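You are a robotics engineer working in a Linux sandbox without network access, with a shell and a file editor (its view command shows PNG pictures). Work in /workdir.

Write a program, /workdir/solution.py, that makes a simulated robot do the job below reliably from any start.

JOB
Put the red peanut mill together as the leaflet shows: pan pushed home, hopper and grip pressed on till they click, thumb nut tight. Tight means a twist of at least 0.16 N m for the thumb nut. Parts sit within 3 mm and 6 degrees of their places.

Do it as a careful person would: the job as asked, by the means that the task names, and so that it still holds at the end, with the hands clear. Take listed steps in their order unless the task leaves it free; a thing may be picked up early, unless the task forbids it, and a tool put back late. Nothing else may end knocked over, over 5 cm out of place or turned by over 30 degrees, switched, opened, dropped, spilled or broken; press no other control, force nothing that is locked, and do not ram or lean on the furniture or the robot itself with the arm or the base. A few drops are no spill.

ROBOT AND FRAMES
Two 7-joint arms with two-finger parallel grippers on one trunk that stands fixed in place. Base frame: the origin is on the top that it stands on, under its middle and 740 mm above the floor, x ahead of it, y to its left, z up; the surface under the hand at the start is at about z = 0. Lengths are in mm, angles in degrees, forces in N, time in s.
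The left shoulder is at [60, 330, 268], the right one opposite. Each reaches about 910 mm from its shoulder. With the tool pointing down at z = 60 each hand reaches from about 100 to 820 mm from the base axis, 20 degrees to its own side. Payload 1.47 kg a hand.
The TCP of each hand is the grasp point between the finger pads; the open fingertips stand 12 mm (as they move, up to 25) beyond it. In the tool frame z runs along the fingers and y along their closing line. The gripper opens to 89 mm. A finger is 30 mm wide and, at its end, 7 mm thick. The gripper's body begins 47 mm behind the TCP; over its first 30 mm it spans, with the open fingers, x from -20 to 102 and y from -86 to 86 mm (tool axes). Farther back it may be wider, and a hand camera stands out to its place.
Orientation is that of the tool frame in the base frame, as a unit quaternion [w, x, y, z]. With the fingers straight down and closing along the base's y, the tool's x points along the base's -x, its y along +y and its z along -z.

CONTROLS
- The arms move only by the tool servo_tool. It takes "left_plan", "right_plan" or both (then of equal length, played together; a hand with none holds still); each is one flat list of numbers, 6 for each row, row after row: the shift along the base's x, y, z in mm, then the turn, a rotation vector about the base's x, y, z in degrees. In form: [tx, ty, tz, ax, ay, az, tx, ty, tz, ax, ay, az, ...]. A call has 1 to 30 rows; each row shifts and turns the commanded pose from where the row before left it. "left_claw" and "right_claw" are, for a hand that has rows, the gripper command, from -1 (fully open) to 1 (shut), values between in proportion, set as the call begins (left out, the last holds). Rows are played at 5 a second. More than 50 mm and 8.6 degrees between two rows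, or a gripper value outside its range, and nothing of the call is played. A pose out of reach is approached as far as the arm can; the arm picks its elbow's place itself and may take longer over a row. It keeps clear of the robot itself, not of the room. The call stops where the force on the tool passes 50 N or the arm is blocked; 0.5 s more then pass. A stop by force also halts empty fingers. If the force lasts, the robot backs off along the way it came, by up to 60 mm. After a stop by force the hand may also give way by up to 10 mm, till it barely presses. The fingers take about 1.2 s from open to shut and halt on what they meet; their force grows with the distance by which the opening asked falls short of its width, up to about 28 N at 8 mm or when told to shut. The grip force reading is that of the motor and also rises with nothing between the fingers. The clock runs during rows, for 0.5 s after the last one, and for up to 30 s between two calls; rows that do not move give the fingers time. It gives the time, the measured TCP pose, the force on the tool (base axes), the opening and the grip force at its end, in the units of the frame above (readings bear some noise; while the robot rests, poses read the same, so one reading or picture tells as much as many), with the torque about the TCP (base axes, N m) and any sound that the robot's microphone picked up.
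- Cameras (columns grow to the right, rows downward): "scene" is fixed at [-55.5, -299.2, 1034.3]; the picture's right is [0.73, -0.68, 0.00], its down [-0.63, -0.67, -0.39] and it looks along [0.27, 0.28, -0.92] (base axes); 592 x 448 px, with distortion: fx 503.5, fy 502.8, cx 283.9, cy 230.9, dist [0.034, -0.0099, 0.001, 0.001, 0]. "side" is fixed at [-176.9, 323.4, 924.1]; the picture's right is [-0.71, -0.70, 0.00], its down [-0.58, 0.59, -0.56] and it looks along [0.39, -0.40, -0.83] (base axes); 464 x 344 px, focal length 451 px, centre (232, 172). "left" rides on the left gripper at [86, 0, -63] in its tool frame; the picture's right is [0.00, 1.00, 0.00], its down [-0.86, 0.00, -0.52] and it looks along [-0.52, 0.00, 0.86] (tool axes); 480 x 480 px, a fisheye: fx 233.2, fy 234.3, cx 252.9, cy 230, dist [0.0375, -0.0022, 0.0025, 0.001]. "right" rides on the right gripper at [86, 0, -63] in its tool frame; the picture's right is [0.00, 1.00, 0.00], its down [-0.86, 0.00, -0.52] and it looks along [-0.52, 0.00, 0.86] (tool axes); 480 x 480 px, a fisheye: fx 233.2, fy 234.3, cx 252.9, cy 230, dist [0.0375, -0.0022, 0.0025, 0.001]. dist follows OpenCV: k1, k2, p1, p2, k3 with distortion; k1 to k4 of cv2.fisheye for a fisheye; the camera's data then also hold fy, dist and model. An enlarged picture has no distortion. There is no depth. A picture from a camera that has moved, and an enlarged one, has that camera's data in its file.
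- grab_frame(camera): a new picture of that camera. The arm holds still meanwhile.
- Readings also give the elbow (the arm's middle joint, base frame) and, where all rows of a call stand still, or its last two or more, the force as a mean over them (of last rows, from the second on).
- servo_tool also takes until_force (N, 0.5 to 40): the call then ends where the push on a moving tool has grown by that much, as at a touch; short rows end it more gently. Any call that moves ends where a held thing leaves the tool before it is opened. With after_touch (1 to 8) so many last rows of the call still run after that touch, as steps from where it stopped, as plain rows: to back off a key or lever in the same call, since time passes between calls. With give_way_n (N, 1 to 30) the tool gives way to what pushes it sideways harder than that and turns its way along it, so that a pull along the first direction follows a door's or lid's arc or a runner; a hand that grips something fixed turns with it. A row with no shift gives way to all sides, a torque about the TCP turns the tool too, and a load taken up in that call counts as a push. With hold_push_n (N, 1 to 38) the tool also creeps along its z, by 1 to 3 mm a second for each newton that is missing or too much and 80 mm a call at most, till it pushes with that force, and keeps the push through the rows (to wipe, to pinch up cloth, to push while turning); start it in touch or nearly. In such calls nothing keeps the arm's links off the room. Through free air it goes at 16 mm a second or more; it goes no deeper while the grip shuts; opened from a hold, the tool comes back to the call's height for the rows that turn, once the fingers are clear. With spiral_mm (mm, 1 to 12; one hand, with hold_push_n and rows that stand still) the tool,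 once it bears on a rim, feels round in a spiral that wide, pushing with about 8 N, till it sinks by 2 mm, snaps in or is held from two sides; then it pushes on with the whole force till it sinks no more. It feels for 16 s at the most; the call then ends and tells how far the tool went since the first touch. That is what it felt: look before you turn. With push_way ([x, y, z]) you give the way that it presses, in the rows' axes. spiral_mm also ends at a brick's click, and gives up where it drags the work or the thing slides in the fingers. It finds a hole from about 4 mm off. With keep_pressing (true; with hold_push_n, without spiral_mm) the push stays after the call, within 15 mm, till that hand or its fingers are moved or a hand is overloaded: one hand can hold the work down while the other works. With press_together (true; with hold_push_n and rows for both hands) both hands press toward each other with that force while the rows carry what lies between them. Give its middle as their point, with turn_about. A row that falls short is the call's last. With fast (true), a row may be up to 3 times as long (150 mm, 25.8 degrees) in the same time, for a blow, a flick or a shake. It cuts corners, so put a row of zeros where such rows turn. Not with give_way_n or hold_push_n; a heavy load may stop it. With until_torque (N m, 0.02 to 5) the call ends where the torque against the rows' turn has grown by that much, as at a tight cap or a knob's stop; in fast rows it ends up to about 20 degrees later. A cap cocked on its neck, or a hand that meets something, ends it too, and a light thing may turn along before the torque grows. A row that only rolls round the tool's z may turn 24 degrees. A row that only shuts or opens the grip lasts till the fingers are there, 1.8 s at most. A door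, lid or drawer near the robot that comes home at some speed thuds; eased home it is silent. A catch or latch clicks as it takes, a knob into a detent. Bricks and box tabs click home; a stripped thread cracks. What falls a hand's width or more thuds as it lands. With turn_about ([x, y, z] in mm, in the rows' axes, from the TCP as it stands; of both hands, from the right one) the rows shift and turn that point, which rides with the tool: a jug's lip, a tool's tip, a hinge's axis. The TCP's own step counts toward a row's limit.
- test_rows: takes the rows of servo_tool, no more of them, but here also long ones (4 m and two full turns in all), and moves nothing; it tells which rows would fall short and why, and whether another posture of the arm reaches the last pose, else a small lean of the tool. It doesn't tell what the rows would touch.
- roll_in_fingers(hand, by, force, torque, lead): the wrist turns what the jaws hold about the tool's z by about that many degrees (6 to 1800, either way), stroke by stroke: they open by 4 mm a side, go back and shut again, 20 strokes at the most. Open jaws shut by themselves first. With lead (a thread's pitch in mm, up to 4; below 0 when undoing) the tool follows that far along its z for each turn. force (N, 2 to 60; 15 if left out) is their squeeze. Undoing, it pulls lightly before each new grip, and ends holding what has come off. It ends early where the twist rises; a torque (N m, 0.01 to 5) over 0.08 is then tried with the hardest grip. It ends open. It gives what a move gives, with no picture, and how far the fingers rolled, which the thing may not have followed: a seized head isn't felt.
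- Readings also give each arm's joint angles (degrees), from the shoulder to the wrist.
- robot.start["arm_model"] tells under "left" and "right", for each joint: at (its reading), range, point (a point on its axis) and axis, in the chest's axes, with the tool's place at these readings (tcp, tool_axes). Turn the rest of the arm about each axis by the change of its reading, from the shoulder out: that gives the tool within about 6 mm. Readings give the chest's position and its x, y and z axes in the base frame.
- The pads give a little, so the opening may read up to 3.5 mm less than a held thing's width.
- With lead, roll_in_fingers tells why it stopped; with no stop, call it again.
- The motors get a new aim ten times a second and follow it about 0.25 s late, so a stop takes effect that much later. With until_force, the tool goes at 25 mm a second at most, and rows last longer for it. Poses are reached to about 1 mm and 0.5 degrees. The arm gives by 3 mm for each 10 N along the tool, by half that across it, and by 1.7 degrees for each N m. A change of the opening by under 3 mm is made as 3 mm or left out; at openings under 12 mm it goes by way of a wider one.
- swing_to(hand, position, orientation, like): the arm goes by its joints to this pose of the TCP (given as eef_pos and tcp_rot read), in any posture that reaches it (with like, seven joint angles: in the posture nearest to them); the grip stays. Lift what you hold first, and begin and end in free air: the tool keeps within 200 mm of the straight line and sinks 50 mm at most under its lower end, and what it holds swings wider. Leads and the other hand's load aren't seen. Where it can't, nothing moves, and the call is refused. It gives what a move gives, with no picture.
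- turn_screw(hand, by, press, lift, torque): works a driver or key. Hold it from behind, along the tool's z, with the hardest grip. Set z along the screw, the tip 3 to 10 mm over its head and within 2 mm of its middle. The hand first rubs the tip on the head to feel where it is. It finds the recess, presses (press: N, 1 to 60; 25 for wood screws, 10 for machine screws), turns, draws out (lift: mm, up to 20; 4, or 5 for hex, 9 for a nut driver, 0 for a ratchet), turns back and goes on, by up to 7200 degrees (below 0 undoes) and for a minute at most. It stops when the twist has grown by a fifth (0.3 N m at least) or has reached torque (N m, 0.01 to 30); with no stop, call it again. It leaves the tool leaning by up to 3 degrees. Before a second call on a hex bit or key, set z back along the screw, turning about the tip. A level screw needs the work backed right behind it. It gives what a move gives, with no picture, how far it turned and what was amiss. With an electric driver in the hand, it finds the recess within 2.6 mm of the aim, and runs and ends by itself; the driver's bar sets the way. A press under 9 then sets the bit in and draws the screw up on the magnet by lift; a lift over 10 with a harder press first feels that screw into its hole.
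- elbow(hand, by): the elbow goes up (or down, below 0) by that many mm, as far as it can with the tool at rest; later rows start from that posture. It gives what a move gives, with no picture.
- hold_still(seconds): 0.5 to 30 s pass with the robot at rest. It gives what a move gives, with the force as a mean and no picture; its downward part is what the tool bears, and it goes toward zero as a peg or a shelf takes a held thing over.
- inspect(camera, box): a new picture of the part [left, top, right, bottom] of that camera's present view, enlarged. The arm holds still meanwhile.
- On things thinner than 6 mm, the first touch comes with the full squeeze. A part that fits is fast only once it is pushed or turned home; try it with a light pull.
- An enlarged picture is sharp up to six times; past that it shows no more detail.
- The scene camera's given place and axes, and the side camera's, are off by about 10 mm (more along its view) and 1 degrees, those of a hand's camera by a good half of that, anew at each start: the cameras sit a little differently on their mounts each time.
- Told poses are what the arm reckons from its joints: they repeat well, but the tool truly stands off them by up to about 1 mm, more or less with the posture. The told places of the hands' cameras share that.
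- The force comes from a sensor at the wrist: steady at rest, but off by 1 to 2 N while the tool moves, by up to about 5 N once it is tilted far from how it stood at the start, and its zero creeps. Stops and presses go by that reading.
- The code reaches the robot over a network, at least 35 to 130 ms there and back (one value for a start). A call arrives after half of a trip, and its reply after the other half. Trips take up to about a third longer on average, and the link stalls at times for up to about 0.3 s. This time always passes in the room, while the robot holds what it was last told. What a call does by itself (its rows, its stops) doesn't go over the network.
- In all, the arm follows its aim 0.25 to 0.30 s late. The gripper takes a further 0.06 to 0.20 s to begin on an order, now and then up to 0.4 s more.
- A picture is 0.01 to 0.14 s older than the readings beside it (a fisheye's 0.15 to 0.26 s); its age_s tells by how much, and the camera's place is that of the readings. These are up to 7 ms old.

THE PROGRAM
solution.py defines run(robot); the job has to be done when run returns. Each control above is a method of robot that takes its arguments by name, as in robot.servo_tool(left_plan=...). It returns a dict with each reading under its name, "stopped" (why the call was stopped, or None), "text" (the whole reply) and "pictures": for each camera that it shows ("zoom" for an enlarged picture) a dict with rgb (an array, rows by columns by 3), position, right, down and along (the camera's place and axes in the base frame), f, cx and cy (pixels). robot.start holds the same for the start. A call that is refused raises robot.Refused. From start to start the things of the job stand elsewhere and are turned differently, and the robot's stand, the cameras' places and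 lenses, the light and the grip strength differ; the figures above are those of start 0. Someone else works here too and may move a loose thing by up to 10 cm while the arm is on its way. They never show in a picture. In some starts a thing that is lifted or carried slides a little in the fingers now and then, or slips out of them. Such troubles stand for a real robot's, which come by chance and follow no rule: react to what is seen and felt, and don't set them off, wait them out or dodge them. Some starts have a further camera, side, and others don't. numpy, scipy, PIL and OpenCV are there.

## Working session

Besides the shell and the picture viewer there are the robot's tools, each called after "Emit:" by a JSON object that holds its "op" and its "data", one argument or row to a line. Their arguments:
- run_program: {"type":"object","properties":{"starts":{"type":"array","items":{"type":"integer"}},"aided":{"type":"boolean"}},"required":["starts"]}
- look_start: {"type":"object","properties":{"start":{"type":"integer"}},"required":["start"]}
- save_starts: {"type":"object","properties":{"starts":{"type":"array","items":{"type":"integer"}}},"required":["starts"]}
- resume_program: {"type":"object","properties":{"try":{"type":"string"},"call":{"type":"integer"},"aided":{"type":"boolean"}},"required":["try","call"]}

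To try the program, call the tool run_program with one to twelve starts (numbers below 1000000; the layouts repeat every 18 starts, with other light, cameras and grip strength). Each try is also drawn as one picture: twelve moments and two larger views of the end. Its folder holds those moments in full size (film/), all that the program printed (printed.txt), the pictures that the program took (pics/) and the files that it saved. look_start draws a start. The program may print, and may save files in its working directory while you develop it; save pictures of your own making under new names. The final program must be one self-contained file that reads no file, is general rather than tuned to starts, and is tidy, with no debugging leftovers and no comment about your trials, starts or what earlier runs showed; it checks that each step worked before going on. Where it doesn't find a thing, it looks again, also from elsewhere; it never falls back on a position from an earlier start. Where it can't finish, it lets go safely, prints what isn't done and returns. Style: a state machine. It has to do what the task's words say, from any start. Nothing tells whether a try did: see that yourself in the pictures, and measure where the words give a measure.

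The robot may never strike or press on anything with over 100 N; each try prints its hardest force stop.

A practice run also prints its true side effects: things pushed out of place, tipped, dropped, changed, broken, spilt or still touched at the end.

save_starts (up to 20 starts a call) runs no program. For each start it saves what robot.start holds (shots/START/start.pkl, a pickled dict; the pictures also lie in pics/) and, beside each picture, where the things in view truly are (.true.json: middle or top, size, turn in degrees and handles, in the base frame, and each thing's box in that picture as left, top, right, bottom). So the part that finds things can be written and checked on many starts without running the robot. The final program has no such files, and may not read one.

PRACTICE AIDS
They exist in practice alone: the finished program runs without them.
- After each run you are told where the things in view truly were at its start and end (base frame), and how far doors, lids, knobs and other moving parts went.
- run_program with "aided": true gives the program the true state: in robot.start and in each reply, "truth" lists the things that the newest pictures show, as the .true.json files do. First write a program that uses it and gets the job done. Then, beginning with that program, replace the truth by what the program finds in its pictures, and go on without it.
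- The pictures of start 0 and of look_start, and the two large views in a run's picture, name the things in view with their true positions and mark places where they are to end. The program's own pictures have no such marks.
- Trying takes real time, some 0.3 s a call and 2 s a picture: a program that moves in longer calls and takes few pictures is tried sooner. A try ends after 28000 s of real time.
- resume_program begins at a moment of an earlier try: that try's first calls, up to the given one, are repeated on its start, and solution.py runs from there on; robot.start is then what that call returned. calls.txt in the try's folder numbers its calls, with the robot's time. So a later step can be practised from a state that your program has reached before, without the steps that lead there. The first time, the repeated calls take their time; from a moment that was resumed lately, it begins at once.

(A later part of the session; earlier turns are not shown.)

```bash
cd /workdir; cat src/c_arm.py src/d_rig.py src/e_space.py
```

```text
# ---------------------------------------------------------------- arm kinematics

class Arm:
    """Forward and inverse kinematics of one arm, for many postures at once."""

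    WRIST = 200.0
    EASY = np.array([45.0, -15.0, -10.0, 120.0, 0.0, 80.0, 0.0])
    STIFFNESS = np.array([0.15, 0.6, 1.0, 0.3, 0.7, 0.3, 0.05])
    LIMITS = np.array([(-120, 170), (-55, 105), (-170, 170), (20, 174), (-175, 175), (-70, 140), (-175, 175)]).T
    SEEDS = np.array([[0, -20, 0, 125, 0, 80, 0], [50, -50, -60, 125, -40, 80, 0], [-50, -50, 60, 125, 40, 80, 0],
                      [0, -10, 0, 150, 100, 60, 0], [0, -10, 0, 150, -100, 60, 0],
                      [0, -10, 0, 155, 150, -30, 0], [0, -10, 0, 155, -150, -30, 0]], float)

    def __init__(self, model, chest):
        self.at = np.array(model["at"])
        self.low, self.high = np.clip(np.array(model["range"]).T, *self.LIMITS)
        self.points = apply(chest, model["point"])
        self.axes = unit(model["axis"]) @ chest[:3, :3].T
        u, _, v = np.linalg.svd(np.array(model["tool_axes"]).T)
        self.tool = chest @ pose(model["tcp"], u @ v)
        self.cross = np.array([np.cross(a, np.eye(3)).T for a in self.axes])

    def chain(self, q):
        """The tool's poses, and the points and axes of the joints."""
        q = np.radians(np.atleast_2d(q) - self.at)
        R, t = np.tile(np.eye(3), (len(q), 1, 1)), np.zeros((len(q), 3))
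        points, axes = [], []
        for i, K in enumerate(self.cross):
            points.append(R @ self.points[i] + t)
            axes.append(R @ self.axes[i])
            s, c = np.sin(q[:, i])[:, None, None], np.cos(q[:, i])[:, None, None]
            R = R @ (np.eye(3) + s * K + (1 - c) * (K @ K))
            t = points[-1] - R @ self.points[i]
        T = np.tile(np.eye(4), (len(q), 1, 1))
        T[:, :3, :3], T[:, :3, 3] = R, t
        return T @ self.tool, np.stack(points, 1), np.stack(axes, 1)

    def margin(self, q):
        return np.minimum(q - self.low, self.high - q).min(-1)

    def solve(self, goals, q, steps=25, relax=0.0):
        """Postures for the goals, starting from q; relax draws them toward an easy one."""
        q = np.array(np.broadcast_to(q, (max(len(goals), len(np.atleast_2d(q))), 7)), float)
        for step in range(steps + 1):
            T, points, axes = self.chain(q)
            swing = rotvec(goals[:, :3, :3] @ T[:, :3, :3].transpose(0, 2, 1))
            error = np.c_[(goals[:, :3, 3] - T[:, :3, 3]) / 4, swing]
            size = np.linalg.norm(error, axis=1)
            if step == steps or (not relax and size.max() < 0.05):
                return q, size < 0.3
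            arms = np.cross(axes, T[:, None, :3, 3] - points) * np.radians(1) / 4
            J = np.concatenate([arms, axes], 2).transpose(0, 2, 1)
            pull = np.zeros_like(q)
            if relax and step < steps - 4:
                pull = self.STIFFNESS * (self.EASY - q) * 0.25
                pull += np.maximum(0, self.low + 22 - q) - np.maximum(0, q - self.high + 22)
                pull = np.clip(pull * relax, -12, 12)
            error = error * np.minimum(1, 35 / (size + 1e-9))[:, None] - np.einsum("nij,nj->ni", J, pull)
            x = np.linalg.solve(J @ J.transpose(0, 2, 1) + 0.003 * np.eye(6), error[..., None])[..., 0]
            q = np.clip(q + pull + np.einsum("nij,ni->nj", J, x), self.low + 1, self.high - 1)

    def postures(self, goals):
        """Several postures for each goal: the goals' indices and the joint angles."""
        index = np.repeat(np.arange(len(goals)), len(self.SEEDS))
        q = np.tile(self.SEEDS, (len(goals), 1))
        wrist = goals[index, :3, 3] - self.WRIST * goals[index, :3, 2] - self.points[0]
        q[:, 0] += np.degrees(np.arctan2(wrist[:, 1], wrist[:, 0])) * self.axes[0, 2]
        T, _, axes = self.chain(q)
        across, wanted = T[:, :3, 0], goals[index, :3, 0]
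        roll = np.arctan2(np.sum(np.cross(across, wanted) * axes[:, 6], 1), np.sum(across * wanted, 1))
        q[:, 6] = np.clip(np.degrees(roll), -150, 150)
        q, reached = self.solve(goals[index], q, 28, 1.0)
        return index[reached], q[reached]

    def balls(self, q):
        """The tool's poses, and spheres round the links from the shoulder to the flange."""
        T, p, axes = self.chain(q)
        forearm, last = unit(axes[:, 4] * np.sum(axes[:, 4] * (p[:, 4] - p[:, 3]), 1)[:, None]), T[:, :3, 2]
        centres = ([p[:, 1] + t * (p[:, 2] - p[:, 1]) for t in (0, 0.35, 0.7)] + [p[:, 3]] +
                   [p[:, 4] - s * forearm for s in (290, 210, 135, 65, 0)] + [p[:, 6] - s * last for s in (95, 35)])
        radii = np.broadcast_to(np.array([80, 72, 68, 85, 62, 54, 52, 52, 58, 48, 46])[:, None], (len(T), 11, 1))
        return T, np.concatenate([np.stack(centres, 1), radii], 2)

    def freedom(self, q):
        """How readily the tool moves in its worst direction: zero in a singular posture."""
        T, points, axes = self.chain(q)
        arms = np.cross(axes, (T[:, :3, 3] - self.WRIST * T[:, :3, 2])[:, None] - points) / 300
        return np.linalg.svd(np.concatenate([arms, axes], 2), compute_uv=False)[:, -1]

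    def strain(self, q):
        """How far a posture is from an easy one and how near to the joints' ends."""
        near = np.maximum(0, 25 - np.minimum(q - self.low, self.high - q))
        return (self.STIFFNESS * (q - self.EASY) ** 2).sum(-1) / 4000 + (near ** 2).sum(-1) / 150



# ---------------------------------------------------------------- the robot

class Trouble(Exception):
    """A step didn't go as planned."""


class Refusal(Trouble):
    """The robot wouldn't carry out a call."""


class Blocked(Trouble):
    """No arm has a way to where it is needed."""


class Moved(Trouble):
    """The mill isn't where it was last seen."""


def told_camera(picture):
    u, _, v = np.linalg.svd(np.c_[picture["right"], picture["down"], picture["along"]])
    return pose(picture["position"], u @ v)


class Rig:
    """The robot's controls and latest readings, in terms of poses."""

    def __init__(self, robot):
        self.robot, self.now, self.snaps = robot, robot.start, 0
        chest = pose(self.now["chest position"], np.array(self.now["chest axes"]).T)
        self.arms = {hand: Arm(self.now["arm_model"][hand], chest) for hand in HANDS}
        self.lenses = {hand: self.now["pictures"][hand] for hand in HANDS}
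        self.mounts = {hand: inv(self.tool(hand)) @ told_camera(self.lenses[hand]) for hand in HANDS}
        self.aims = {hand: self.tool(hand) for hand in HANDS}
        self.settled = False

    def call(self, name, **arguments):
        try:
            reply = getattr(self.robot, name)(**arguments)
        except self.robot.Refused as refusal:
            raise Refusal(f"{name} was refused: {refusal}") from None
        if "left_eef_pos" in reply:
            self.now = reply
        self.snaps += "snap" in reply["text"]
        return reply

    def tool(self, hand):
        w, x, y, z = self.now[hand + "_tcp_rot"]
        return pose(self.now[hand + "_eef_pos"], Rotation.from_quat((x, y, z, w)).as_matrix())

    def joints(self, hand):
        return np.array(self.now[hand + "_joint angles"], float)

    def opening(self, hand):
        return float(np.clip(self.now[hand + "_width"], 0, FULL_OPENING))

    def force(self, hand):
        return np.array(self.now[hand + "_force"], float)

    def rows(self, hand, rows, **options):
        """Plays the rows; tells whether they were stopped."""
        self.settled = False
        return bool(self.call("servo_tool", **{hand + "_plan": np.ravel(rows).tolist()}, **options)["stopped"])

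    def step(self, hand, offset, swing=(0, 0, 0), speed=100.0, **options):
        """Shifts and turns the commanded pose; tells whether that was stopped."""
        count = max(1, int(np.ceil(max(np.linalg.norm(offset) * 5 / speed, np.linalg.norm(swing) / 6))))
        row = np.r_[offset, swing] / count
        stopped = any(self.rows(hand, [row] * min(30, count - done), **options) for done in range(0, count, 30))
        aim = self.aims[hand]
        aim = pose(aim[:3, 3] + offset, turn(swing, np.linalg.norm(swing))[:3, :3] @ aim[:3, :3])
        self.aims[hand] = self.tool(hand) if stopped else aim
        return stopped

    def move(self, hand, goal, speed=100.0, **options):
        """Goes straight to a pose, making up for some of the last miss; tells whether it was stopped."""
        here = self.aims[hand] = blend(self.aims[hand], self.tool(hand), 0.3)
        return self.step(hand, goal[:3, 3] - here[:3, 3], rotvec(goal @ inv(here)), speed, **options)

    def swing(self, hand, posture):
        """Swings to a posture; tells whether the arm took about that one."""
        goal = self.arms[hand].chain(posture)[0][0]
        x, y, z, w = Rotation.from_matrix(goal[:3, :3]).as_quat().tolist()
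        self.settled = False
        try:
            reply = self.call("swing_to", hand=hand, position=goal[:3, 3].tolist(), orientation=[w, x, y, z],
                              like=posture.tolist())
        except Refusal:
            return False
        self.aims[hand] = goal
        if gap(self.tool(hand), goal)[0] > 5:
            self.aims[hand] = self.tool(hand)
            raise Trouble(f"the {hand} arm's swing was cut short: {reply['stopped']}")
        return np.abs(self.joints(hand) - posture).max() < 45

    def jaws(self, hand, opening):
        self.rows(hand, np.zeros(6), **{hand + "_claw": float(np.clip(1 - 2 * opening / FULL_OPENING, -1, 1))})

    def rest(self):
        if not self.settled:
            self.call("hold_still", seconds=0.5)
        self.settled = True

    def look(self, hand, point, radius):
        """An enlarged picture of the surroundings of a point."""
        self.rest()
        tool = self.tool(hand)
        lens = View(self.lenses[hand], tool @ self.mounts[hand])
        size = np.array(lens.rgb.shape[1::-1])
        half = np.clip(radius * lens.scale(point), size.min() / 12, size.min() / 3.6)
        middle = np.clip(lens.project(point)[0], half, size - half)
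        box = np.rint(np.r_[middle - half, middle + half]).astype(int).tolist()
        picture = self.call("inspect", camera=hand, box=box)["pictures"]["zoom"]
        screens = [screen for each in HANDS for screen in gripper_screens(self.tool(each), self.opening(each))]
        return View(picture, lens.camera, screens)


# ---------------------------------------------------------------- keeping clear

def fill(x0, x1, y0, y1, z0, z1, radius, margin):
    """Rows of a centre and a radius: spheres that fill a box, and a margin round it."""
    rows = [np.linspace(a + 0.8 * radius, b - 0.8 * radius, 1 + int(np.ceil((b - a - 1.6 * radius) / 1.4 / radius)))
            if b - a > 2 * radius else [(a + b) / 2] for a, b in ((x0, x1), (y0, y1), (z0, z1))]
    return np.array([(*centre, radius + margin) for centre in itertools.product(*rows)])


PAD_BALLS = np.vstack([fill(-15, 15, 0, 7, -9, 0, 3.5, 0.3), fill(-15, 15, 0, 12.5, -38, -7, 6.25, 0.5)])
SHELL_BALLS = np.vstack([fill(-24, 28, -52, 52, -72, -47, 9, 2), fill(-32, 34, -54, 54, -160, -68, 22, 3),
                         fill(73, 110, -13, 13, -102, -63, 10, 4), fill(35, 75, -12, 12, -130, -95, 14, 3),
                         fill(-57, -30, -25, 25, -125, -80, 13.5, 3), fill(-38, 38, -52, 52, -185, -145, 25, 3)])
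HULL_BALLS = np.array([(0, 25, -5, 38), (0, -25, -5, 38), (0, 50, -60, 42), (0, -50, -60, 42), (0, 0, -115, 66),
                       (88, 0, -84, 34), (-42, 0, -102, 36), (0, 0, -165, 54)], float)


def pad_balls(opening):
    pad = PAD_BALLS + (0, opening / 2, fingertip(opening), 0)
    return np.vstack([pad, pad * (1, -1, 1, 1)])


def shell_balls(opening):
    """The gripper behind its pads."""
    knuckle = [np.interp(opening, (0, 44, 89), values) for values in ((0, 0, 0), (39, 58, 74), (-42, -52, -68))]
    links = np.c_[np.linspace((0, opening / 2 + 15, fingertip(opening) - 40), knuckle, 4), np.full(4, 15.0)]
    return np.vstack([links, links * (1, -1, 1, 1), SHELL_BALLS])


def gripper_balls(opening):
    return np.vstack([pad_balls(opening), shell_balls(opening)])


@functools.cache
def body_balls(body):
    balls = fill(*np.ravel([body.low, body.high], "F"), 5.5, 1)
    return balls[body.distance(balls[:, :3]) < 2]


def carried(poses, balls):
    """The spheres at each of the poses."""
    poses = np.reshape(poses, (-1, 4, 4))
    centres = balls[:, :3] @ poses[:, :3, :3].transpose(0, 2, 1) + poses[:, None, :3, 3]
    return np.concatenate([centres, np.broadcast_to(balls[:, 3:], (len(poses), len(balls), 1))], 2)


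def room_among(things, balls, most=25.0):
    """For each set of spheres, how far it is from the things (body, pose), up to a limit."""
    centres, radii = balls[..., :3].reshape(-1, 3), balls[..., 3].ravel()
    room = np.full(len(radii), float(most))
    for group in (np.flatnonzero(radii <= 18), np.flatnonzero(radii > 18)):
        if len(group):
            points, size = centres[group], radii[group]
            limit = size.max() + most
            low, high = points.min(0) - limit, points.max(0) + limit
            for body, at in things:
                middle, half = apply(at, body.centre), np.abs(at[:3, :3]) @ (body.high - body.centre)
                if np.all((middle + half > low) & (middle - half < high)):
                    room[group] = np.minimum(room[group], body.distance(apply(inv(at), points), limit) - size)
    return room.reshape(balls.shape[:2]).min(1)


def room_between(balls, others):
    """For each set of spheres, how far it is from the other spheres."""
    others = others if others.ndim == 3 else others[None]
    apart = np.linalg.norm(balls[:, :, None, :3] - others[:, None, :, :3], axis=3)
    return (apart - balls[:, :, None, 3] - others[:, None, :, 3]).min((1, 2))


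def whole_arm(arm, q):
    tools, links = arm.balls(q)
    return np.concatenate([links, carried(tools, HULL_BALLS)], 1)


def arm_room(arm, q, things):
    """How far the links are from the things, and the wrist and hand from the upper arm and the other shoulder."""
    balls = whole_arm(arm, q)
    return np.min([room_among(things, balls[:, 3:11]), room_between(balls[:, 8:], balls[:, :3]) + 10,
                   room_between(balls[:, 8:], balls[:, :1] * (1, -1, 1, 1))], 0)


def reach(arm, ways, things):
    """For each way (poses that the tool goes through) the least strain, and the posture to begin it in."""
    costs, firsts = np.full(len(ways), np.inf), np.zeros((len(ways), 7))
    wrists = ways[:, :, :3, 3] - arm.WRIST * ways[:, :, :3, 2]
    near = np.flatnonzero(np.linalg.norm(wrists - arm.points[0], axis=2).max(1) < 720)
    if not len(near):
        return costs, firsts
    index, first = arm.postures(ways[near, 0])
    index, q, cost = near[index], first, np.zeros(len(first))
    for station in range(ways.shape[1]):
        if not len(q):
            return costs, firsts
        q, reached = arm.solve(ways[index, station], q, 8)
        room, freedom = arm_room(arm, q, things), arm.freedom(q) if ways.shape[1] > 1 else 1
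        cost = np.maximum(cost, arm.strain(q) + np.maximum(0, 20 - room) / 15 + np.maximum(0, 0.3 - freedom) * 20)
        good = reached & (arm.margin(q) > 4) & (room > 3) & (freedom > 0.14)
        index, first, q, cost = index[good], first[good], q[good], cost[good]
    order = np.argsort(-cost)
    costs[index[order]], firsts[index[order]] = cost[order], first[order]
    return costs, firsts


class Router:
    """Finds swings that take an arm from one posture to another, clear of the things and the other arm."""

    SCATTER = (40, 25, 30, 25, 45, 40, 45)

    def __init__(self, arm, things, balls, other):
        self.arm, self.things, self.balls, self.other = arm, things, balls, other
        self.random = np.random.default_rng()

    def room(self, q):
        hand = room_among(self.things, carried(self.arm.chain(q)[0], self.balls))
        apart = room_between(whole_arm(self.arm, q), self.other)
        return np.min([hand, arm_room(self.arm, q, self.things) + 8, apart], 0)

    def clear(self, a, b):
        """Whether the swing keeps its distance; near its ends it needs no more than they have."""
        for spacing in (12.0, 1.5):
            q = np.linspace(a, b, 3 + int(np.abs(b - a).max() / spacing))
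            room, tcp = self.room(q), self.arm.chain(q)[0][:, :3, 3]
            needed = [room[end] - 2 + 0.12 * np.linalg.norm(tcp - tcp[end], axis=1) for end in (0, -1)]
            if np.any(room < np.minimum(np.minimum(*needed), 16)):
                return False
        return True

    def raised(self, q, heights):
        tool = self.arm.chain(q)[0][0]
        higher, reached = self.arm.solve(np.array([shift(z=h) @ tool for h in heights]), q, 16, 0.3)
        return [each for each in higher[reached & (self.room(higher) > 12)] if self.clear(q, each)]

    def pieces(self, a, b):
        """The swing cut into pieces that neither sag nor stray far from a straight line."""
        tcp = self.arm.chain(np.linspace(a, b, 13))[0][:, :3, 3]
        stray = np.linalg.norm(np.cross(tcp - tcp[0], unit(tcp[-1] - tcp[0])), axis=1).max()
        if stray < 120 and tcp[:, 2].min() > min(tcp[0, 2], tcp[-1, 2]) - 25 and np.abs(b - a).max() < 170:
            return [b]
        return self.pieces(a, (a + b) / 2) + self.pieces((a + b) / 2, b)

    def explore(self, starts, goals):
        """A chain of postures from one of the starts to one of the goals, by trees that grow from both ends."""
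        trees = [[q] for q in starts], [[q] for q in goals]
        for attempt in range(900):
            growing, facing = trees[attempt % 2], trees[1 - attempt % 2]
            target = self.random.normal(starts[0] + self.random.random() * (goals[0] - starts[0]), self.SCATTER)
            branch = min(growing, key=lambda branch: np.linalg.norm(branch[-1] - target))
            steps = np.linspace(1, 0.2, 5)[:, None] * np.clip(target - branch[-1], -60, 60) + branch[-1]
            steps = steps[(self.room(steps) > 18) & (self.arm.margin(steps) > 3) &
                          (self.arm.chain(steps)[0][:, 2, 3] < 600)]
            if len(steps) and self.clear(branch[-1], steps[0]):
                growing.append(branch + [steps[0]])
                partner = min(facing, key=lambda branch: np.linalg.norm(branch[-1] - steps[0]))
                if self.clear(steps[0], partner[-1]):
                    return (growing[-1] + partner[::-1])[::1 - 2 * (attempt % 2)]
        return []

    def shortened(self, chain):
        """The chain without the postures that can be passed by."""
        last = next(i for i in range(len(chain) - 1, 0, -1) if i == 1 or self.clear(chain[0], chain[i]))
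        return chain[:1] + (self.shortened(chain[last:]) if last < len(chain) - 1 else chain[-1:])

    def chains(self, start, goal):
        """Lists of postures from the start to the goal, the plainest first."""
        yield [start, goal]
        ups, downs = (self.raised(q, (50, 110, 190, 280)) for q in (start, goal))
        pairs = itertools.product([[]] + [[q] for q in ups], [[]] + [[q] for q in downs])
        lifts = sorted((a + b for a, b in pairs), key=lambda way: sum(self.arm.chain(q)[0][0, 2, 3] for q in way))
        yield from ([start, *lift, goal] for lift in lifts[1:])
        found = (self.explore([start, *ups], [goal, *downs]) for _ in range(3))
        found = [self.shortened([start, *chain, goal]) for chain in itertools.takewhile(len, found)]
        yield from sorted(found, key=lambda chain: np.linalg.norm(np.diff(chain, axis=0), axis=1).sum())

    def route(self, start, goal, refused):
        """The postures to swing to in turn, none of them near a refused one; it is empty if there is no way."""
        for chain in self.chains(start, goal):
            if all(self.clear(*leg) for leg in itertools.pairwise(chain)):
                stops = [q for leg in itertools.pairwise(chain) for q in self.pieces(*leg)]
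                if all(np.abs(stop - each).max() > 15 for stop in stops[:-1] for each in refused):
                    return stops
        return []
```

```bash
cd /workdir; cat src/h_scout.py src/j_work.py
```

```text
# ---------------------------------------------------------------- moving and looking

# The middles of the overviews on the left hand's side, and of those farther out where a part may roll.
PATCHES = ((400, 110), (140, 110), (150, 370), (400, 370))
OUTSKIRTS = ((560, 400), (330, 520))


class Scout:
    """Moves the arms through free air and looks at things."""

    def __init__(self, rig, world):
        self.rig, self.world = rig, world
        self.load = dict.fromkeys(HANDS)

    def balls(self, hand):
        balls = gripper_balls(self.rig.opening(hand))
        if self.load[hand]:
            name, grasp, _ = self.load[hand]
            balls = np.vstack([balls, carried(inv(grasp), body_balls(BODIES[name]))[0]])
        return balls

    def arm_balls(self, hand):
        return whole_arm(self.rig.arms[hand], self.rig.joints(hand))[0]

    def travel(self, hand, posture):
        """Swings to a posture; tells whether there was a way."""
        router = Router(self.rig.arms[hand], self.world.hazards(), self.balls(hand), self.arm_balls(other(hand)))
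        refused = []
        while len(refused) < 3 and (route := router.route(self.rig.joints(hand), posture, refused)):
            taken = len(list(itertools.takewhile(lambda stop: self.rig.swing(hand, stop), route)))
            if taken >= len(route) - 1:
                return taken == len(route)
            refused.append(route[taken])
        return False

    def aim(self, hand, point, distances, slants, dislike=None, shun=None):
        """Points the camera at a point; slant is the line of sight's angle from the vertical.

        dislike gives a cost for each camera place; shun are spheres that the arm has to leave room for.
        """
        arm, mount, things = self.rig.arms[hand], self.rig.mounts[hand], self.world.hazards()
        sight = unit(mount[:3, :3] @ (0, -0.3, 1))
        tools = np.array([pose(point) @ tool_down((0, 0, 0), yaw, slant - angle(sight, EZ)) @
                          pose(-mount[:3, 3] - distance * sight)
                          for yaw in range(0, 360, 20) for slant in slants for distance in distances])
        tools = tools[room_among(things, carried(tools, self.balls(hand))) > 20]
        if not len(tools):
            return False
        costs, postures = reach(arm, tools[:, None], things)
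        others = self.arm_balls(other(hand))
        others = others if shun is None else np.vstack([others, shun])
        costs[room_between(whole_arm(arm, postures), others) < 25] = np.inf
        eyes = (tools @ mount)[:, :3, 3]
        line = point + np.linspace(0.25, 1, 16)[:, None] * (eyes - point)[:, None]
        line = np.concatenate([line, np.full((*line.shape[:2], 1), 6.0)], 2)
        screens = [(body, at) for body, at in things if body is not PARTS_LAYER]
        costs += 3 * (room_among(screens, line) < 0) + 3 * (room_between(line, others) < -10)
        costs += np.abs(postures - self.rig.joints(hand)).max(1) / 400 + (dislike(eyes) if dislike else 0)
        return any(self.travel(hand, postures[i]) for i in np.argsort(costs)[:5] if np.isfinite(costs[i]))

    def retire(self, hand):
        """Takes an arm out to its own side."""
        return self.aim(hand, np.array([330, 400 * side(hand), 0.0]), [380, 440], (0, 12))

    def make_room(self, hand):
        """Takes the other arm aside, if need be after this one has got out of its way."""
        return self.retire(other(hand)) or (self.retire(hand) and self.retire(other(hand)))

    def lookout(self, point):
        """The hand that is to look at a point; the other arm goes aside if it is near."""
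        hand = HANDS[int(point[1] < 0)]
        hand = other(hand) if self.load[hand] else hand
        if np.linalg.norm((self.arm_balls(other(hand))[7:, :2] - point[:2]), axis=1).min() < 280:
            self.make_room(hand)
        return hand

    def overview(self, hand, x, y):
        """A view of a patch of the table with the tool's pose, if the hand can get there."""
        point = np.array([x, y, 0.0])
        if not self.aim(hand, point, [400], (-8, 0, 8, 16), lambda eyes: np.hypot(*(eyes - point)[:, :2].T) / 150):
            return []
        return [(hand, self.rig.tool(hand), self.rig.look(hand, point, 220))]

    def sweep(self, patches=PATCHES):
        """Overviews of the bench."""
        for hand in HANDS + HANDS[:1]:
            if abs(self.rig.tool(hand)[1, 3]) < 300:
                self.retire(hand)
        shots = []
        for hand in HANDS:
            shots += [shot for x, y in patches for shot in self.overview(hand, x, y * side(hand))]
        return shots

    def views_round(self, point):
        """Overviews of the surroundings of a point."""
        hand = self.lookout(point)
        return [view for aside in (-60, 60) for _, _, view in self.overview(hand, point[0], point[1] + aside)]

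    def calibrate(self, hand):
        """Finds out how the camera truly sits on the hand, from the mill as seen from several sides."""
        sightings = []
        for bearing, slant in ((0, 45), (-70, 40), (70, 40), (180, 8)):
            point = apply(self.world.mill, (0, -15, 60))
            wanted = turn(EZ, bearing + 90 * side(hand))[:2, 0]
            if self.aim(hand, point, [270, 320], [slant], lambda eyes: -8 * unit((eyes - point)[:, :2]) @ wanted):
                view = self.rig.look(hand, point, 115)
                fit = Fit(self.world.assembly(), self.world.mill, [view], (9, 9, 9, 0.8, 0.8, 2))
                if fit.score > 0.3:
                    sightings.append((self.rig.tool(hand), fit))
        self.retire(hand)
        if len(sightings) < 3:
            raise Trouble(f"the {hand} camera didn't see the mill from enough sides")
        mount, mill, miss = solve_mount(sightings, self.rig.mounts[hand], self.world.mill)
        if miss > 1.5:
            raise Trouble(f"the {hand} camera's views of the mill don't agree")
        self.rig.mounts[hand], self.world.mill = mount, mill

    def close_views(self, point, radius, front=(0, 0, 0)):
        """Two views of a point from different sides, and from its front if it has one."""
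        views, hand = [], self.lookout(point)

        def dislike(eyes):
            lines = unit((eyes - point) * (1, 1, 0))
            alike = sum(6 * np.abs(lines[:, :2] @ unit((view.eye - point)[:2]) + 0.3) for view in views)
            return alike + (eyes - point)[:, 2] / 60 + 8 * np.maximum(0, 0.3 - lines @ front)

        for _ in range(2):
            if self.aim(hand, point, [215, 260, 310], [22, 35], dislike):
                views.append(self.rig.look(hand, point, radius))
        return views

    def examine(self, name, guess, again=True):
        """Notes where a loose part lies if a close look finds it near the guess; tells whether it did."""
        self.world.loose.pop(name, None)
        body, point, things = BODIES[name], apply(guess, BODIES[name].centre), self.world.things(name)
        views = self.close_views(point, body.radius + 25)
        heights = body.lowest(guess) // 8 * 8 + np.array([-8, 0, 8, 16])
        chart = Chart(views, heights[heights >= 0], around(point, 90))
        guesses = [guess] + [fit.pose for fit in find_part(name, chart, self.world, 1, True)]
        fit = best_fit(body, guesses, views, (2, 2, 2, 7, 7, 4), things)
        for _ in range(3 if fit.score > 0.15 else 0):
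            tilted = [fit.pose @ turn(axis, 16, body.centre) for axis in (EX, -EX, EY, -EY)]
            rival = best_fit(body, tilted + lookalikes(name, fit.pose), views, (2, 2, 2, 6, 6, 4), things)
            if not rival.beats(fit, 0.015):
                break
            fit = rival
        if fit.score > 0.35 and np.linalg.norm(apply(fit.pose, body.centre) - point) > 22:
            return again and self.examine(name, fit.pose, False)
        if fit.score > (0.4 if len(fit.scores) > 1 else 0.5) and min(fit.scores) > 0.3 and fit.weakest > 0.2:
            same_way_up = name != "hopper" or fit.pose[:3, 2] @ guess[:3, 2] > -0.3
            self.world.loose[name] = fit.pose if same_way_up else fit.pose @ turned_over(name)
        return name in self.world.loose

    def locate(self, name, chart, count=4, tumbled=True):
        """Looks closely at the places where the chart seems to show the part; tells whether it was at one."""
        visited = []
        for fit in find_part(name, chart, self.world, count, tumbled):
            point = apply(fit.pose, BODIES[name].centre)
            if len(visited) < count and all(np.linalg.norm(point - each) > 20 for each in visited):
                visited.append(point)
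                if self.examine(name, fit.pose):
                    return True
        return False


# ---------------------------------------------------------------- handling parts

TOUCH = 7.0


class Worker(Scout):
    """Takes hold of parts, measures them against the mill and moves them near other things."""

    def __init__(self, rig, world):
        super().__init__(rig, world)
        self.exits = {hand: [] for hand in HANDS}
        self.attempt, self.flops = [], []

    def misgiving(self, option):
        """The option's cost, raised for each time that one much like it has ended in trouble."""
        return option.cost + 1.5 * sum(np.all(np.less(gap(option.way[-1], flop), (25, 20))) for flop in self.flops)

    def swept(self, option):
        arm = self.rig.arms[option.hand]
        return whole_arm(arm, arm.solve(option.way, option.posture, 12)[0]).reshape(-1, 4)

    def begin(self, options, opening=None):
        """Takes an arm to the start of the best of the options that it has a way to."""
        tried = []
        for option in sorted(options, key=self.misgiving):
            hand = option.hand
            if any(hand == each.hand and np.abs(option.posture - each.posture).max() < 25 for each in tried):
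                continue
            if opening and abs(opening(option) - self.rig.opening(hand)) > 2:
                self.rig.jaws(hand, opening(option))
            free = room_between(self.swept(option)[None], self.arm_balls(other(hand)))[0] > 40
            if free and self.travel(hand, option.posture) or self.make_room(hand) and self.travel(hand, option.posture):
                self.attempt = [option.way[-1]]
                return option
            tried.append(option)
        raise Blocked("no way was found")

    def creep(self, hand, goal):
        """Goes straight to a pose until something is touched; tells whether the hand fell short."""
        touched = self.rig.move(hand, goal, 25, until_force=TOUCH)
        return gap(self.rig.tool(hand), goal)[0] > (2 if touched else 4)

    def ease(self, hand, goals, way, limit):
        """Goes through poses a small step apart, yielding to side forces, until the hand pushes along the
        way with the limit or something snaps in; tells whether that happened."""
        rig, aside = self.rig, np.zeros(3)
        zero, snaps = rig.force(hand), rig.snaps
        for goal in goals:
            stopped = rig.move(hand, raised(goal, aside), 25, until_force=limit + 4)
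            force = rig.force(hand) - zero
            if stopped or -force @ way > limit or rig.snaps > snaps:
                return True
            across = force - (force @ way) * way
            aside += 0.1 * across * (np.linalg.norm(across) > 1.5)
        return False

    def withdraw(self, hand):
        """Goes back out by the way that the hand came in."""
        while self.exits[hand]:
            goal = self.exits[hand].pop()
            if all(self.rig.move(hand, goal, until_force=15) for _ in range(2)):
                raise Trouble(f"the {hand} hand was caught on its way out")

    def let_go(self, hand):
        grasp, self.load[hand] = self.load[hand], None
        self.rig.jaws(hand, grasp.width + GAPE)
        self.withdraw(hand)

    def holding(self, hand):
        return self.load[hand] is not None and -3.6 < self.rig.opening(hand) - self.load[hand].width < 3

    def check_hold(self, hand):
        if not self.holding(hand):
            raise Trouble(f"the {self.load[hand].name} isn't in the {hand} hand")

    def held(self, hand):
        return self.rig.tool(hand) @ inv(self.load[hand].pose)

    def confirm(self, hand, name, place):
        """Where a part lies, by a look from the hand that is about to take it."""
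        body, things = BODIES[name], self.world.things(name)
        views = [self.rig.look(hand, apply(place, body.centre), body.radius + 15)]
        fit = best_fit(body, [place], views, (2.5, 2.5, 0.4, 0.7, 0.7, 2.5), things)
        if fit.points < 60:
            return place
        if fit.score < 0.42:
            rival = best_fit(body, [place], views, (12, 12, 0.4, 0.7, 0.7, 12), things)
            if fit.score < 0.25 or rival.beats(fit, 0.08):
                raise Trouble(f"the {name} isn't where it was")
        return fit.pose

    def take(self, options, place):
        """Shuts a hand on a part; tells which hand."""
        option = self.begin(options, lambda option: option.detail.width + GAPE)
        hand, grasp = option.hand, option.detail
        self.exits[hand] = []
        for station in (1, 2):
            place = self.confirm(hand, grasp.name, place)
            way = approach(place @ grasp.pose)
            self.exits[hand].append(way[station - 1])
            if self.creep(hand, way[station]):
                raise Trouble(f"the {hand} hand met something on its way to the {grasp.name}")
        self.rig.jaws(hand, 0)
        self.load[hand] = grasp
        self.check_hold(hand)
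        return hand

    def watch(self, hand, point, tool, shun, front):
        """Sets the other hand's camera where it sees a point from another side than this hand's will."""
        own = unit((tool @ self.rig.mounts[hand])[:3, 3] - point)

        def dislike(eyes):
            lines = unit(eyes - point)
            return (4 * (lines @ own) ** 2 + 6 * (lines @ tool[:3, 1]) ** 2 + 2 * lines[:, 2] +
                    8 * np.maximum(0, 0.2 - lines @ front) + np.linalg.norm(eyes - point, axis=1) / 100)

        return self.aim(other(hand), point, [260, 320, 400], [30, 47, 62], dislike, shun)

    def anchor(self, views, point, name, place):
        """Sets the cameras' poses right by the mill as their views show it, the named part aside."""
        world, part = self.world, [(BODIES[name], place)]
        found = [(view, Fit(world.assembly(name), world.mill, [view], (1.5, 1.5, 1, 0.2, 0.2, 0.5), part,
                            apply(inv(world.mill), point))) for view in views]
        sure = [fit for _, fit in found if fit.points > 150]
        drifts = [np.hypot(*(apply(fit.pose @ inv(world.mill), point) - point)[:2]) for fit in sure if fit.score > 0.25]
        if sure and max(drifts, default=np.inf) > 3.5:
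            raise Moved("the mill isn't where it was")
        if len(sure) == 2 and min(fit.score for fit in sure) > 0.3:
            world.mill = level(blend(sure[0].pose, sure[1].pose, 0.5), BOARD_TOP)
        for view, fit in found:
            if fit.score > 0.25:
                view.camera = world.mill @ inv(fit.pose) @ view.camera
        if "crank" in world.seats and name in ("nut", "grip") and len(views) > 1:
            others = [thing for thing in world.mounted(name) if thing[0] is not BODIES["crank"]] + part
            fit = best_fit(BODIES["crank"], [world.mill @ world.seats["crank"]], views, (0.6, 0.6, 0.6, 1, 1.2, 3),
                           others, pivot=np.zeros(3), play=0.2, frame=world.mill)
            if fit.score < 0.25:
                raise Moved("the crank isn't as it was")
            world.turn_crank(inv(world.mill) @ fit.pose)

    def measure(self, hand, cameras, point, radius, at_mill):
        """Finds out how the part sits in the hand."""
        self.check_hold(hand)
        grasp, held = self.load[hand], self.held(hand)
        views = [self.rig.look(camera, point, radius) for camera in cameras]
        if at_mill:
            self.anchor(views, point, grasp.name, held)
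        tool = self.rig.tool(hand)

        def fitted(pivots, spread):
            guesses = [tool @ turn(EY, pivot, (0, 0, 12)) @ inv(grasp.pose) for pivot in pivots]
            return best_fit(BODIES[grasp.name], guesses, views, spread, self.world.things(grasp.name),
                            pivot=apply(grasp.pose, (0, 0, 12)), play=0.2, frame=tool)

        fit = fitted([0], (2.5, 1.2, 2.5, 1.5, 4, 1.5))
        if fit.score < 0.42:
            rival = fitted(range(-60, 61, 15), (5, 1.2, 5, 2, 7, 2))
            fit = rival if rival.beats(fit, 0.04) else fit
        if fit.score < 0.25:
            raise Trouble(f"the {grasp.name} wasn't made out in the {hand} hand")
        self.load[hand] = grasp._replace(pose=inv(fit.pose) @ tool)

    def swivel(self, hand):
        """Turns the held crank about the rod till it points as the leaflet shows."""
        world = self.world
        for _ in range(4):
            start, off = self.rig.tool(hand), heading((inv(world.mill) @ self.held(hand))[:3, 0])
            if abs(off) > 0.8:
                spins = np.linspace(0, -off, 2 + int(abs(off) / 4))[1:]
                self.ease(hand, [turn(EZ, spin, world.mill[:3, 3]) @ start for spin in spins], -EZ, 8)
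        world.square = 0.0
        world.turn_crank(SEATS["crank"] @ turn(EZ, heading((inv(world.mill) @ self.held(hand))[:3, 0])))
        self.exits[hand] = [shift(z=55) @ self.rig.tool(hand)]

    def screw_down(self, hand):
        """Rolls the held nut on until it is tight; tells whether it is."""
        for _ in range(6):
            reply = self.rig.call("roll_in_fingers", hand=hand, by=1800, lead=1.0, torque=0.25, force=20)
            self.rig.aims[hand], self.rig.settled = self.rig.tool(hand), False
            self.exits[hand] = [shift(z=55) @ self.rig.tool(hand)]
            if reply["stopped"]:
                return "torque asked for" in reply["stopped"]
        return False
```

```bash
cd /workdir; cat src/i_plan.py
```

```text
# ---------------------------------------------------------------- choosing grasps and ways

ALL_ROUND = tuple(range(0, 360, 15))
GAPE = 14.0
LIFT = 128.0
SHOVE = 35.0
ENTRY_HEIGHT = 184.0
CLEAR_HEIGHT = 260.0

# Where the pads may bear on a part: the contact's middle, its half height, the part's width there,
# the headings that the tool may take, and what it costs to hold the part there.
Hold = namedtuple("Hold", "middle span width headings cost")
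HOLDS = {"pan": [Hold((0, -17, 22), 12, 14, (90, 270), 0), Hold((0, 14, 20), 15, 52, (90, 270), 0.3),
                 Hold((0, 38, 20), 15, 52, (90, 270), 0.6),
                 Hold((-16, 37.5, 18), 15, 75, (0, 180), 1), Hold((16, 37.5, 18), 15, 75, (0, 180), 1)],
         "burr": [Hold((0, 0, 18), 5, 51, ALL_ROUND, 0)],
         "auger": [Hold((0, 0, 69), 12, 18.8, ALL_ROUND, 0), Hold((0, 0, 41), 13, 30.6, ALL_ROUND, 2)],
         "hopper": [Hold((0, 0, 42), 14, 59, ALL_ROUND, 0)],
         "cover": [Hold((0, 0, 12), 4.5, 59, ALL_ROUND, 0)],
         "crank": [Hold((0, 0, 5), 5, 29, ALL_ROUND, 0), Hold((35, 0, 5), 5, 14, (0, 180), 0.8)],
         "nut": [Hold((0, 0, 9.5), 5.5, 26.8, ALL_ROUND, 0)],
         "grip": [Hold((0, 0, 27), 3.5, 29, ALL_ROUND, 0)]}

# The turn about its axis after which a part fits again, and how far from its seat it is lined up.
PERIODS = {"pan": 360, "burr": 180, "auger": 15, "hopper": 15, "cover": 15, "crank": 360, "nut": 15, "grip": 15}
GATES = {"pan": (0, -82, 1.5), "burr": (0, 0, 18), "auger": (0, 0, 108), "hopper": (0, 0, 18), "cover": (0, 0, 34),
         "crank": (0, 0, 25), "nut": (0, 0, 16), "grip": (0, 0, 22)}

# Where the hand may leave a part, from its seat, and what that costs.
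STOPS = {"pan": [((0, -short, 1.5), short / 60) for short in (0, 20, 40, 60)], "nut": [((0, 0, 9), 0)]}

# Where fingertips push a part home: the point, the direction, their opening, the tool's headings and its tilts.
Push = namedtuple("Push", "point way opening headings tilts")
PUSHES = {"pan": [Push((0, -30, 17), EY, 0, (0, 90, 180, 270), (-30, -15, 0, 15, 30, 45)),
                  Push((0, -10, 17), EY, 22, (90, 270), (-30, -15, 0, 15, 30))],
          "hopper": [Push((0, 0, 56), -EZ, 46, ALL_ROUND, (0,))], "grip": [Push((0, 0, 38), -EZ, 0, ALL_ROUND, (0,))]}

# The greatest tilt at which a part that is let go on the board still rights itself, and how far it may fall there.
RIGHTING = {"pan": 60, "burr": 60, "auger": 15, "hopper": 30, "cover": 60, "crank": 75, "nut": 60, "grip": 15}
TILTS = (0, 180, *range(15, 106, 15), *range(-15, -106, -15))
MOST_FALL = 9.0

Grasp = namedtuple("Grasp", "name pose width")
Option = namedtuple("Option", "cost hand posture way detail")


@functools.cache
def grasp_table(hold):
    """Tool poses in the part's frame, with their costs, leans, headings and numbers for their kinds."""
    line = np.linspace(-hold.span, hold.span, 21)
    table = []
    for kind, (lean, aside, depth) in enumerate(itertools.product(
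            range(-165, 181, 15), (0, -7, 7, -12, 12), (1.5, 3, 4.5, 7, 11, 16))):
        tool = tool_down((0, 0, 0), 0, lean) @ shift(aside, 0, depth)
        x, _, z = apply(inv(tool), np.outer(line, EZ)).T
        inside = np.min([15 - np.abs(x), -z, 38 + z], 0)
        borne = np.mean(np.clip(inside / 3, 0, 1)) * 2 * hold.span
        if borne > min(5.5, 0.9 * hold.span) and inside.max() > 2.5:
            cost = hold.cost + 8 / borne + max(0, 5 - inside.max()) / 2
            cost += abs(aside) / 60 + depth / 100 + (lean > 0) * 0.2
            tool = tool @ shift(z=-fingertip(hold.width))
            table += [(pose(hold.middle) @ turn(EZ, yaw) @ tool, cost, lean, yaw, kind) for yaw in hold.headings]
    return [np.array(column) for column in zip(*table)]


def raised(poses, offsets):
    poses = np.array(poses, float)
    poses[..., :3, 3] += offsets
    return poses


def approach(tools):
    """The ways down to some tool poses, the last stretch in the plane of the pads."""
    closing = tools[..., :3, 1]
    near = raised(tools, 50 * unit(EZ - closing[..., 2:] * closing))
    top = np.minimum(tools[..., 2, 3:] + LIFT, np.maximum(tools[..., 2, 3:] + 60, CLEAR_HEIGHT))
    return np.stack([raised(near, EZ * (top - near[..., 2, 3:])), near, tools], -3)


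def stations(ways, spacing=30.0):
    """Poses all along the ways, from their ends back."""
    yield ways[:, -1]
    for leg in reversed(range(ways.shape[1] - 1)):
        a, b = ways[:, leg + 1], ways[:, leg]
        count = int(np.ceil(np.linalg.norm((a - b)[:, :3, 3], axis=1).max(initial=0) / spacing))
        yield from (a + (b - a) * (i + 1) / count for i in range(count))


def tightness(costs, things, poses, balls, least, enough):
    """The costs, raised where the spheres come near the things at any of the poses."""
    extra = np.where(np.isfinite(costs), 0, np.inf)
    for at in poses:
        alive = np.flatnonzero(np.isfinite(extra))
        if len(alive):
            room = room_among(things, carried(at[alive], balls), enough)
            near = (np.maximum(0, enough - room) / (enough - least)) ** 2
            extra[alive] = np.maximum(extra[alive], np.where(room < least, np.inf, near))
    return costs + extra


def gripper_tightness(costs, things, ways, opening):
    costs = tightness(costs, things, stations(ways), pad_balls(opening), 1.0, 3.5)
    return tightness(costs, things, stations(ways), shell_balls(opening), 2, 12)


def grasp_tightness(costs, things, ways, width):
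    costs = tightness(costs, things, [ways[:, -1]], pad_balls(width), 0.8, 2.5)
    return gripper_tightness(costs, things, ways, width + GAPE)


def slant_cost(tools):
    """Fingers that point down are best; they never point upward."""
    down = -tools[:, 2, 2]
    return np.where(down > -0.2, 1.5 * (1 - down), np.inf)


def landings(name, grasps, width):
    """For each of the tilts about the closing line and each grasp: the part's attitude, how high above the
    board it has to be let go for the gripper to stay clear, and what it costs to leave it so."""
    balls, points = np.vstack([gripper_balls(width + GAPE), pad_balls(width)]), BODIES[name].creases[::3, :3]
    attitudes, falls, costs = np.tile(UPRIGHT, (len(TILTS), len(grasps), 1, 1)), [], []
    for tilt, attitude in zip(TILTS, attitudes):
        attitude[:, :3, :3] = Rotation.from_rotvec(tilt * unit(grasps[:, :3, 1] * (1, 1, 0)), degrees=True).as_matrix()
        tools = attitude @ grasps
        gripper = tools[:, 2, 3] + (tools[:, 2, :3] @ balls[:, :3].T - balls[:, 3]).min(1)
        falls.append(np.maximum(0, (attitude[:, 2, :3] @ points.T).min(1) - gripper + 2.5))
        rest = abs(tilt) / 6 if abs(tilt) <= RIGHTING[name] else 16 + abs(abs(tilt) - 90) / 5
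        costs.append(np.where(falls[-1] > MOST_FALL, np.inf, rest + falls[-1] / 2 + slant_cost(tools)))
    return attitudes, np.array(falls), np.array(costs)


def backed_off(tools, ways, thing, opening):
    """The tool poses, moved against their ways till the pads just touch the thing."""
    for _ in range(20):
        overlap = -room_among([thing], carried(tools, pad_balls(opening)))
        tools = raised(tools, -np.maximum(0, overlap)[:, None] * ways)
    return tools


def least_of(labels, costs):
    """For each entry, the least cost among those with its label."""
    least = np.full(labels.max() + 1, np.inf)
    np.minimum.at(least, labels, costs)
    return least[labels]


def leading(labels, costs, count):
    """Whether each entry is among the cheapest few of those with its label."""
    order = np.lexsort((costs, labels))
    rank = np.empty(len(order), int)
    rank[order] = np.arange(len(order)) - np.searchsorted(labels[order], labels[order])
    return (rank < count) & np.isfinite(costs)


def cheapest(options):
    return sorted(options, key=lambda option: option.cost)


class Planner:
    def __init__(self, arms, world):
        self.arms, self.world = arms, world

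    def shared_reach(self, hand, ways, costs, attitudes, things):
        """The costs with the arm's strain, worked out once for each attitude of the tool."""
        alive = np.flatnonzero(np.isfinite(costs))
        _, first, back = np.unique(attitudes[alive], return_index=True, return_inverse=True)
        costs = costs.copy()
        costs[alive] += reach(self.arms[hand], ways[alive[first]], things)[0][back]
        return costs

    def options(self, hands, ways, costs, things, details, most=48):
        """The cheapest of some ways that an arm can follow."""
        best = np.argsort(costs)[:min(most, np.isfinite(costs).sum())]
        return cheapest(Option(costs[i] + strain, hand, posture, ways[i], details[i]) for hand in hands
                        for i, strain, posture in zip(best, *reach(self.arms[hand], ways[best], things))
                        if strain < np.inf)

    def seating(self, name):
        """The part's paths into the mill with their costs; the crank is turned to its heading once it is on."""
        seat = self.world.seat(name)
        gate = seat @ pose(GATES[name])
        entry = raised(gate, EZ * (ENTRY_HEIGHT - gate[2, 3]))
        return [(self.world.mill @ np.array([entry, gate, seat @ pose(stop)] + [SEATS[name]] * (name == "crank")), cost)
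                for stop, cost in STOPS.get(name, [((0, 0, 0), 0)])]

    def lifting_costs(self, name, place, ways, width, costs):
        """What it costs to come down on a part and to lift it."""
        own = [(BODIES[name], place)]
        costs = tightness(costs + slant_cost(ways[:, -1]), own, [ways[:, -1]], pad_balls(width), -1.3, -1)
        costs = grasp_tightness(costs, self.world.things(name), ways, width)
        return tightness(costs, own, stations(ways), gripper_balls(width + GAPE), 2, 4)

    def fitting_costs(self, name, path, grasps, width, costs):
        """What it costs to bring a part along a path into the mill and to draw the hand away."""
        ways, things = path @ grasps[:, None], self.world.things(name)
        costs = costs + slant_cost(ways[:, -1])
        if name == "nut":
            costs[(grasps[:, 2, 2] > -0.998) | (np.hypot(*grasps[:, :2, 3].T) > 2.5)] = np.inf
        if name == "pan" and len(path) > 1:
            rest = [(body, at) for body, at in things if body is not BODIES["mill"]]
            costs += tightness(np.zeros(1), rest, stations(path[None]), body_balls(BODIES[name]), 2, 6)
            costs = gripper_tightness(costs, things, approach(ways[:, -1]), width + GAPE)
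        return ways, grasp_tightness(costs, things, ways, width)

    def picks(self, name, place, paths):
        """Ways to pick a part up with a grasp in which it can be brought along one of the paths."""
        return cheapest(option for hold in HOLDS[name] for option in self.picks_at(name, place, paths, hold))

    def picks_at(self, name, place, paths, hold):
        things = self.world.things(name)
        grasps, priors, leans, yaws, kinds = grasp_table(hold)
        attitudes, twins = leans * 360 + yaws, kinds * 360 + yaws % PERIODS[name]
        ways, kept = approach(place @ grasps), True

        def wanted(costs):
            return np.where(np.isfinite(least_of(twins, costs)), 0, np.inf)

        # The first round weighs only the ways' ends, and keeps the best few grasps of each attitude.
        for start in (2, 0):
            costs = self.lifting_costs(name, place, ways[:, start:], hold.width, np.where(kept, priors, np.inf))
            fittings = [self.fitting_costs(name, path[start:], grasps, hold.width, wanted(costs) + cost)
                        for path, cost in paths]
            kept = leading(attitudes, costs + least_of(twins, np.min([each for _, each in fittings], 0)), 2)
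        for hand in HANDS:
            total = self.shared_reach(hand, ways, np.where(kept, costs, np.inf), attitudes, things)
            total += least_of(twins, np.min([self.shared_reach(hand, inward, each + wanted(total), attitudes, things)
                                             for inward, each in fittings], 0))
            total[~leading(attitudes, total, 1)] = np.inf
            picking = reach(self.arms[hand], ways[best := np.argsort(total)[:16]], things)
            yield from (Option(total[i], hand, posture, ways[i], Grasp(name, grasps[i], hold.width))
                        for i, strain, posture in zip(best, *picking) if total[i] + strain < np.inf)

    def detours(self, name, place, surcharge):
        """Ways to pick a part up just to set it down better."""
        found = []
        for hold in HOLDS[name]:
            grasps, priors, leans, yaws, _ = grasp_table(hold)
            ways = approach(place @ grasps)
            costs = self.lifting_costs(name, place, ways[:, 2:], hold.width, priors + surcharge)
            alive = np.isfinite(costs)
            if alive.any():
                costs[alive] += landings(name, grasps[alive], hold.width)[2].min(0)
            costs[~leading(leans * 360 + yaws, costs, 2)] = np.inf
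            costs = self.lifting_costs(name, place, ways, hold.width, costs)
            costs[~leading(leans * 360 + yaws, costs, 1)] = np.inf
            found += self.options(HANDS, ways, costs, self.world.things(name),
                                  [Grasp(name, grasp, hold.width) for grasp in grasps], 250)
        return cheapest(found)

    def fittings(self, hand, grasp):
        """Ways to bring the held part into the mill."""
        name, found = grasp.name, []
        turns = np.array([turn(EZ, spin) for spin in range(0, 360, PERIODS[name])])
        for path, cost in self.seating(name):
            ways, costs = self.fitting_costs(name, path, turns @ grasp.pose, grasp.width, cost)
            found += self.options([hand], ways, costs, self.world.things(name), path @ turns[:, None])
        return cheapest(found)

    def awkwardness(self, name, spots, middle):
        """How crowded some spots are for a part, and how far they are from where the hands work best."""
        things = [thing for thing in self.world.things(name) if thing[0] not in FLOOR[:2]]
        room = room_among(things, np.c_[spots, np.full(len(spots), BODIES[name].radius)][:, None], 60)
        return (60 - room) / 25 + np.linalg.norm(spots[:, :2] - middle, axis=1) / 150

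    def free_spots(self, hand, name):
        """Two good places on the board to set a part down, with their costs."""
        grid = itertools.product(range(-260, 261, 20), range(-100, 101, 20), [BOARD_TOP])
        spots = apply(self.world.board, list(grid))
        costs = self.awkwardness(name, spots, (350, 150 * side(hand)))
        for _ in range(2):
            yield spots[best := costs.argmin()], costs[best]
            costs[np.linalg.norm(spots - spots[best], axis=1) < 100] = np.inf

    def set_downs(self, hand, grasp):
        """Ways to set the held part down on the board, as nearly upright as the grasp allows."""
        body, things, paths, costs = BODIES[grasp.name], self.world.things(grasp.name), [], []
        attitudes, falls, rests = (each[:, 0] for each in landings(grasp.name, grasp.pose[None], grasp.width))
        for (spot, crowding), i in itertools.product(self.free_spots(hand, grasp.name), np.argsort(rests)[:6]):
            lean = attitudes[i] @ pose(-body.centre)
            lean = shift(z=falls[i] - body.lowest(lean)) @ lean
            paths += [[pose(spot + z * EZ) @ turn(EZ, yaw) @ lean for z in (LIFT, 20, 0)] for yaw in ALL_ROUND]
            costs += [crowding + rests[i]] * len(ALL_ROUND)
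        paths, solids = np.array(paths), [thing for thing in things if thing[0] not in FLOOR[:2]]
        ways = paths @ grasp.pose
        costs = tightness(np.array(costs), solids, [paths[:, -1]], body_balls(body), 3, 15)
        return self.options([hand], ways, grasp_tightness(costs, things, ways, grasp.width), things, paths, 150)

    def nudges(self, name):
        """Ways to shove a part toward free room with the shut fingers; one that stands on its edge topples."""
        place, things = self.world.loose[name], self.world.things(name)
        part, points = (BODIES[name], place), apply(place, BODIES[name].creases[::3, :3])
        middle, styles = points.mean(0), list(itertools.product(ALL_ROUND, (90, 270), (-30, 0, 30)))
        shoves = np.array([turn(EZ, yaw)[:3, 0] for yaw, _, _ in styles])
        tools = np.array([tool_down(middle, yaw + roll) @ turn(EX, tilt) for yaw, roll, tilt in styles])
        tools = backed_off(tools @ shift(z=-fingertip(0)), shoves, part, 0)
        ready, end = (raised(tools, length * shoves) for length in (-6, SHOVE))
        ways = np.concatenate([approach(ready)[:, ::2], end[:, None]], 1)
        costs = slant_cost(ready) + self.awkwardness(name, middle + SHOVE * shoves, (350, 0))
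        costs += np.linalg.norm(tools[:, :2, 3] - middle[:2], axis=1) / 20
        course = stations(raised(np.tile(UPRIGHT, (len(ways), 2, 1, 1)), shoves[:, None] * [[4], [SHOVE]]), 8)
        costs = tightness(costs, things, course, np.c_[points + 3 * EZ, np.zeros(len(points))], -0.5, 1)
        costs = tightness(costs, [part], stations(ways[:, :2]), gripper_balls(0), 2, 4)
        return self.options(HANDS, ways, gripper_tightness(costs, things, ways, 0), things, ways)

    def pushes(self, name, short):
        """Ways to push a part home, or nearer to it, that stands short of its seat."""
        seat, things, found = self.world.mill @ self.world.seat(name), self.world.things(name), []
        for push, left in itertools.product(PUSHES[name], (0, 15, 35)[:1 + (short > 25) + (short > 45)]):
            tools = np.array([pose(push.point) @ turn(EX, tilt) @ tool_down((0, 0, 0), yaw) @
                              shift(z=-fingertip(push.opening)) for tilt in push.tilts for yaw in push.headings])
            tools = backed_off(tools, push.way, (BODIES[name], UPRIGHT), push.opening)
            ready, end = (seat @ raised(tools, -push.way * back) for back in (short + 7, left))
            ways = np.concatenate([approach(ready)[:, ::2], end[:, None]], 1)
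            costs = gripper_tightness(slant_cost(ready) / 3 + left / 15, things, ways, push.opening)
            costs = tightness(costs, [(BODIES[name], UPRIGHT)], [tools], shell_balls(push.opening), 2, 6)
            found += self.options(HANDS, ways, costs, things, [(push.opening, left)] * len(ways))
        return cheapest(found)
```

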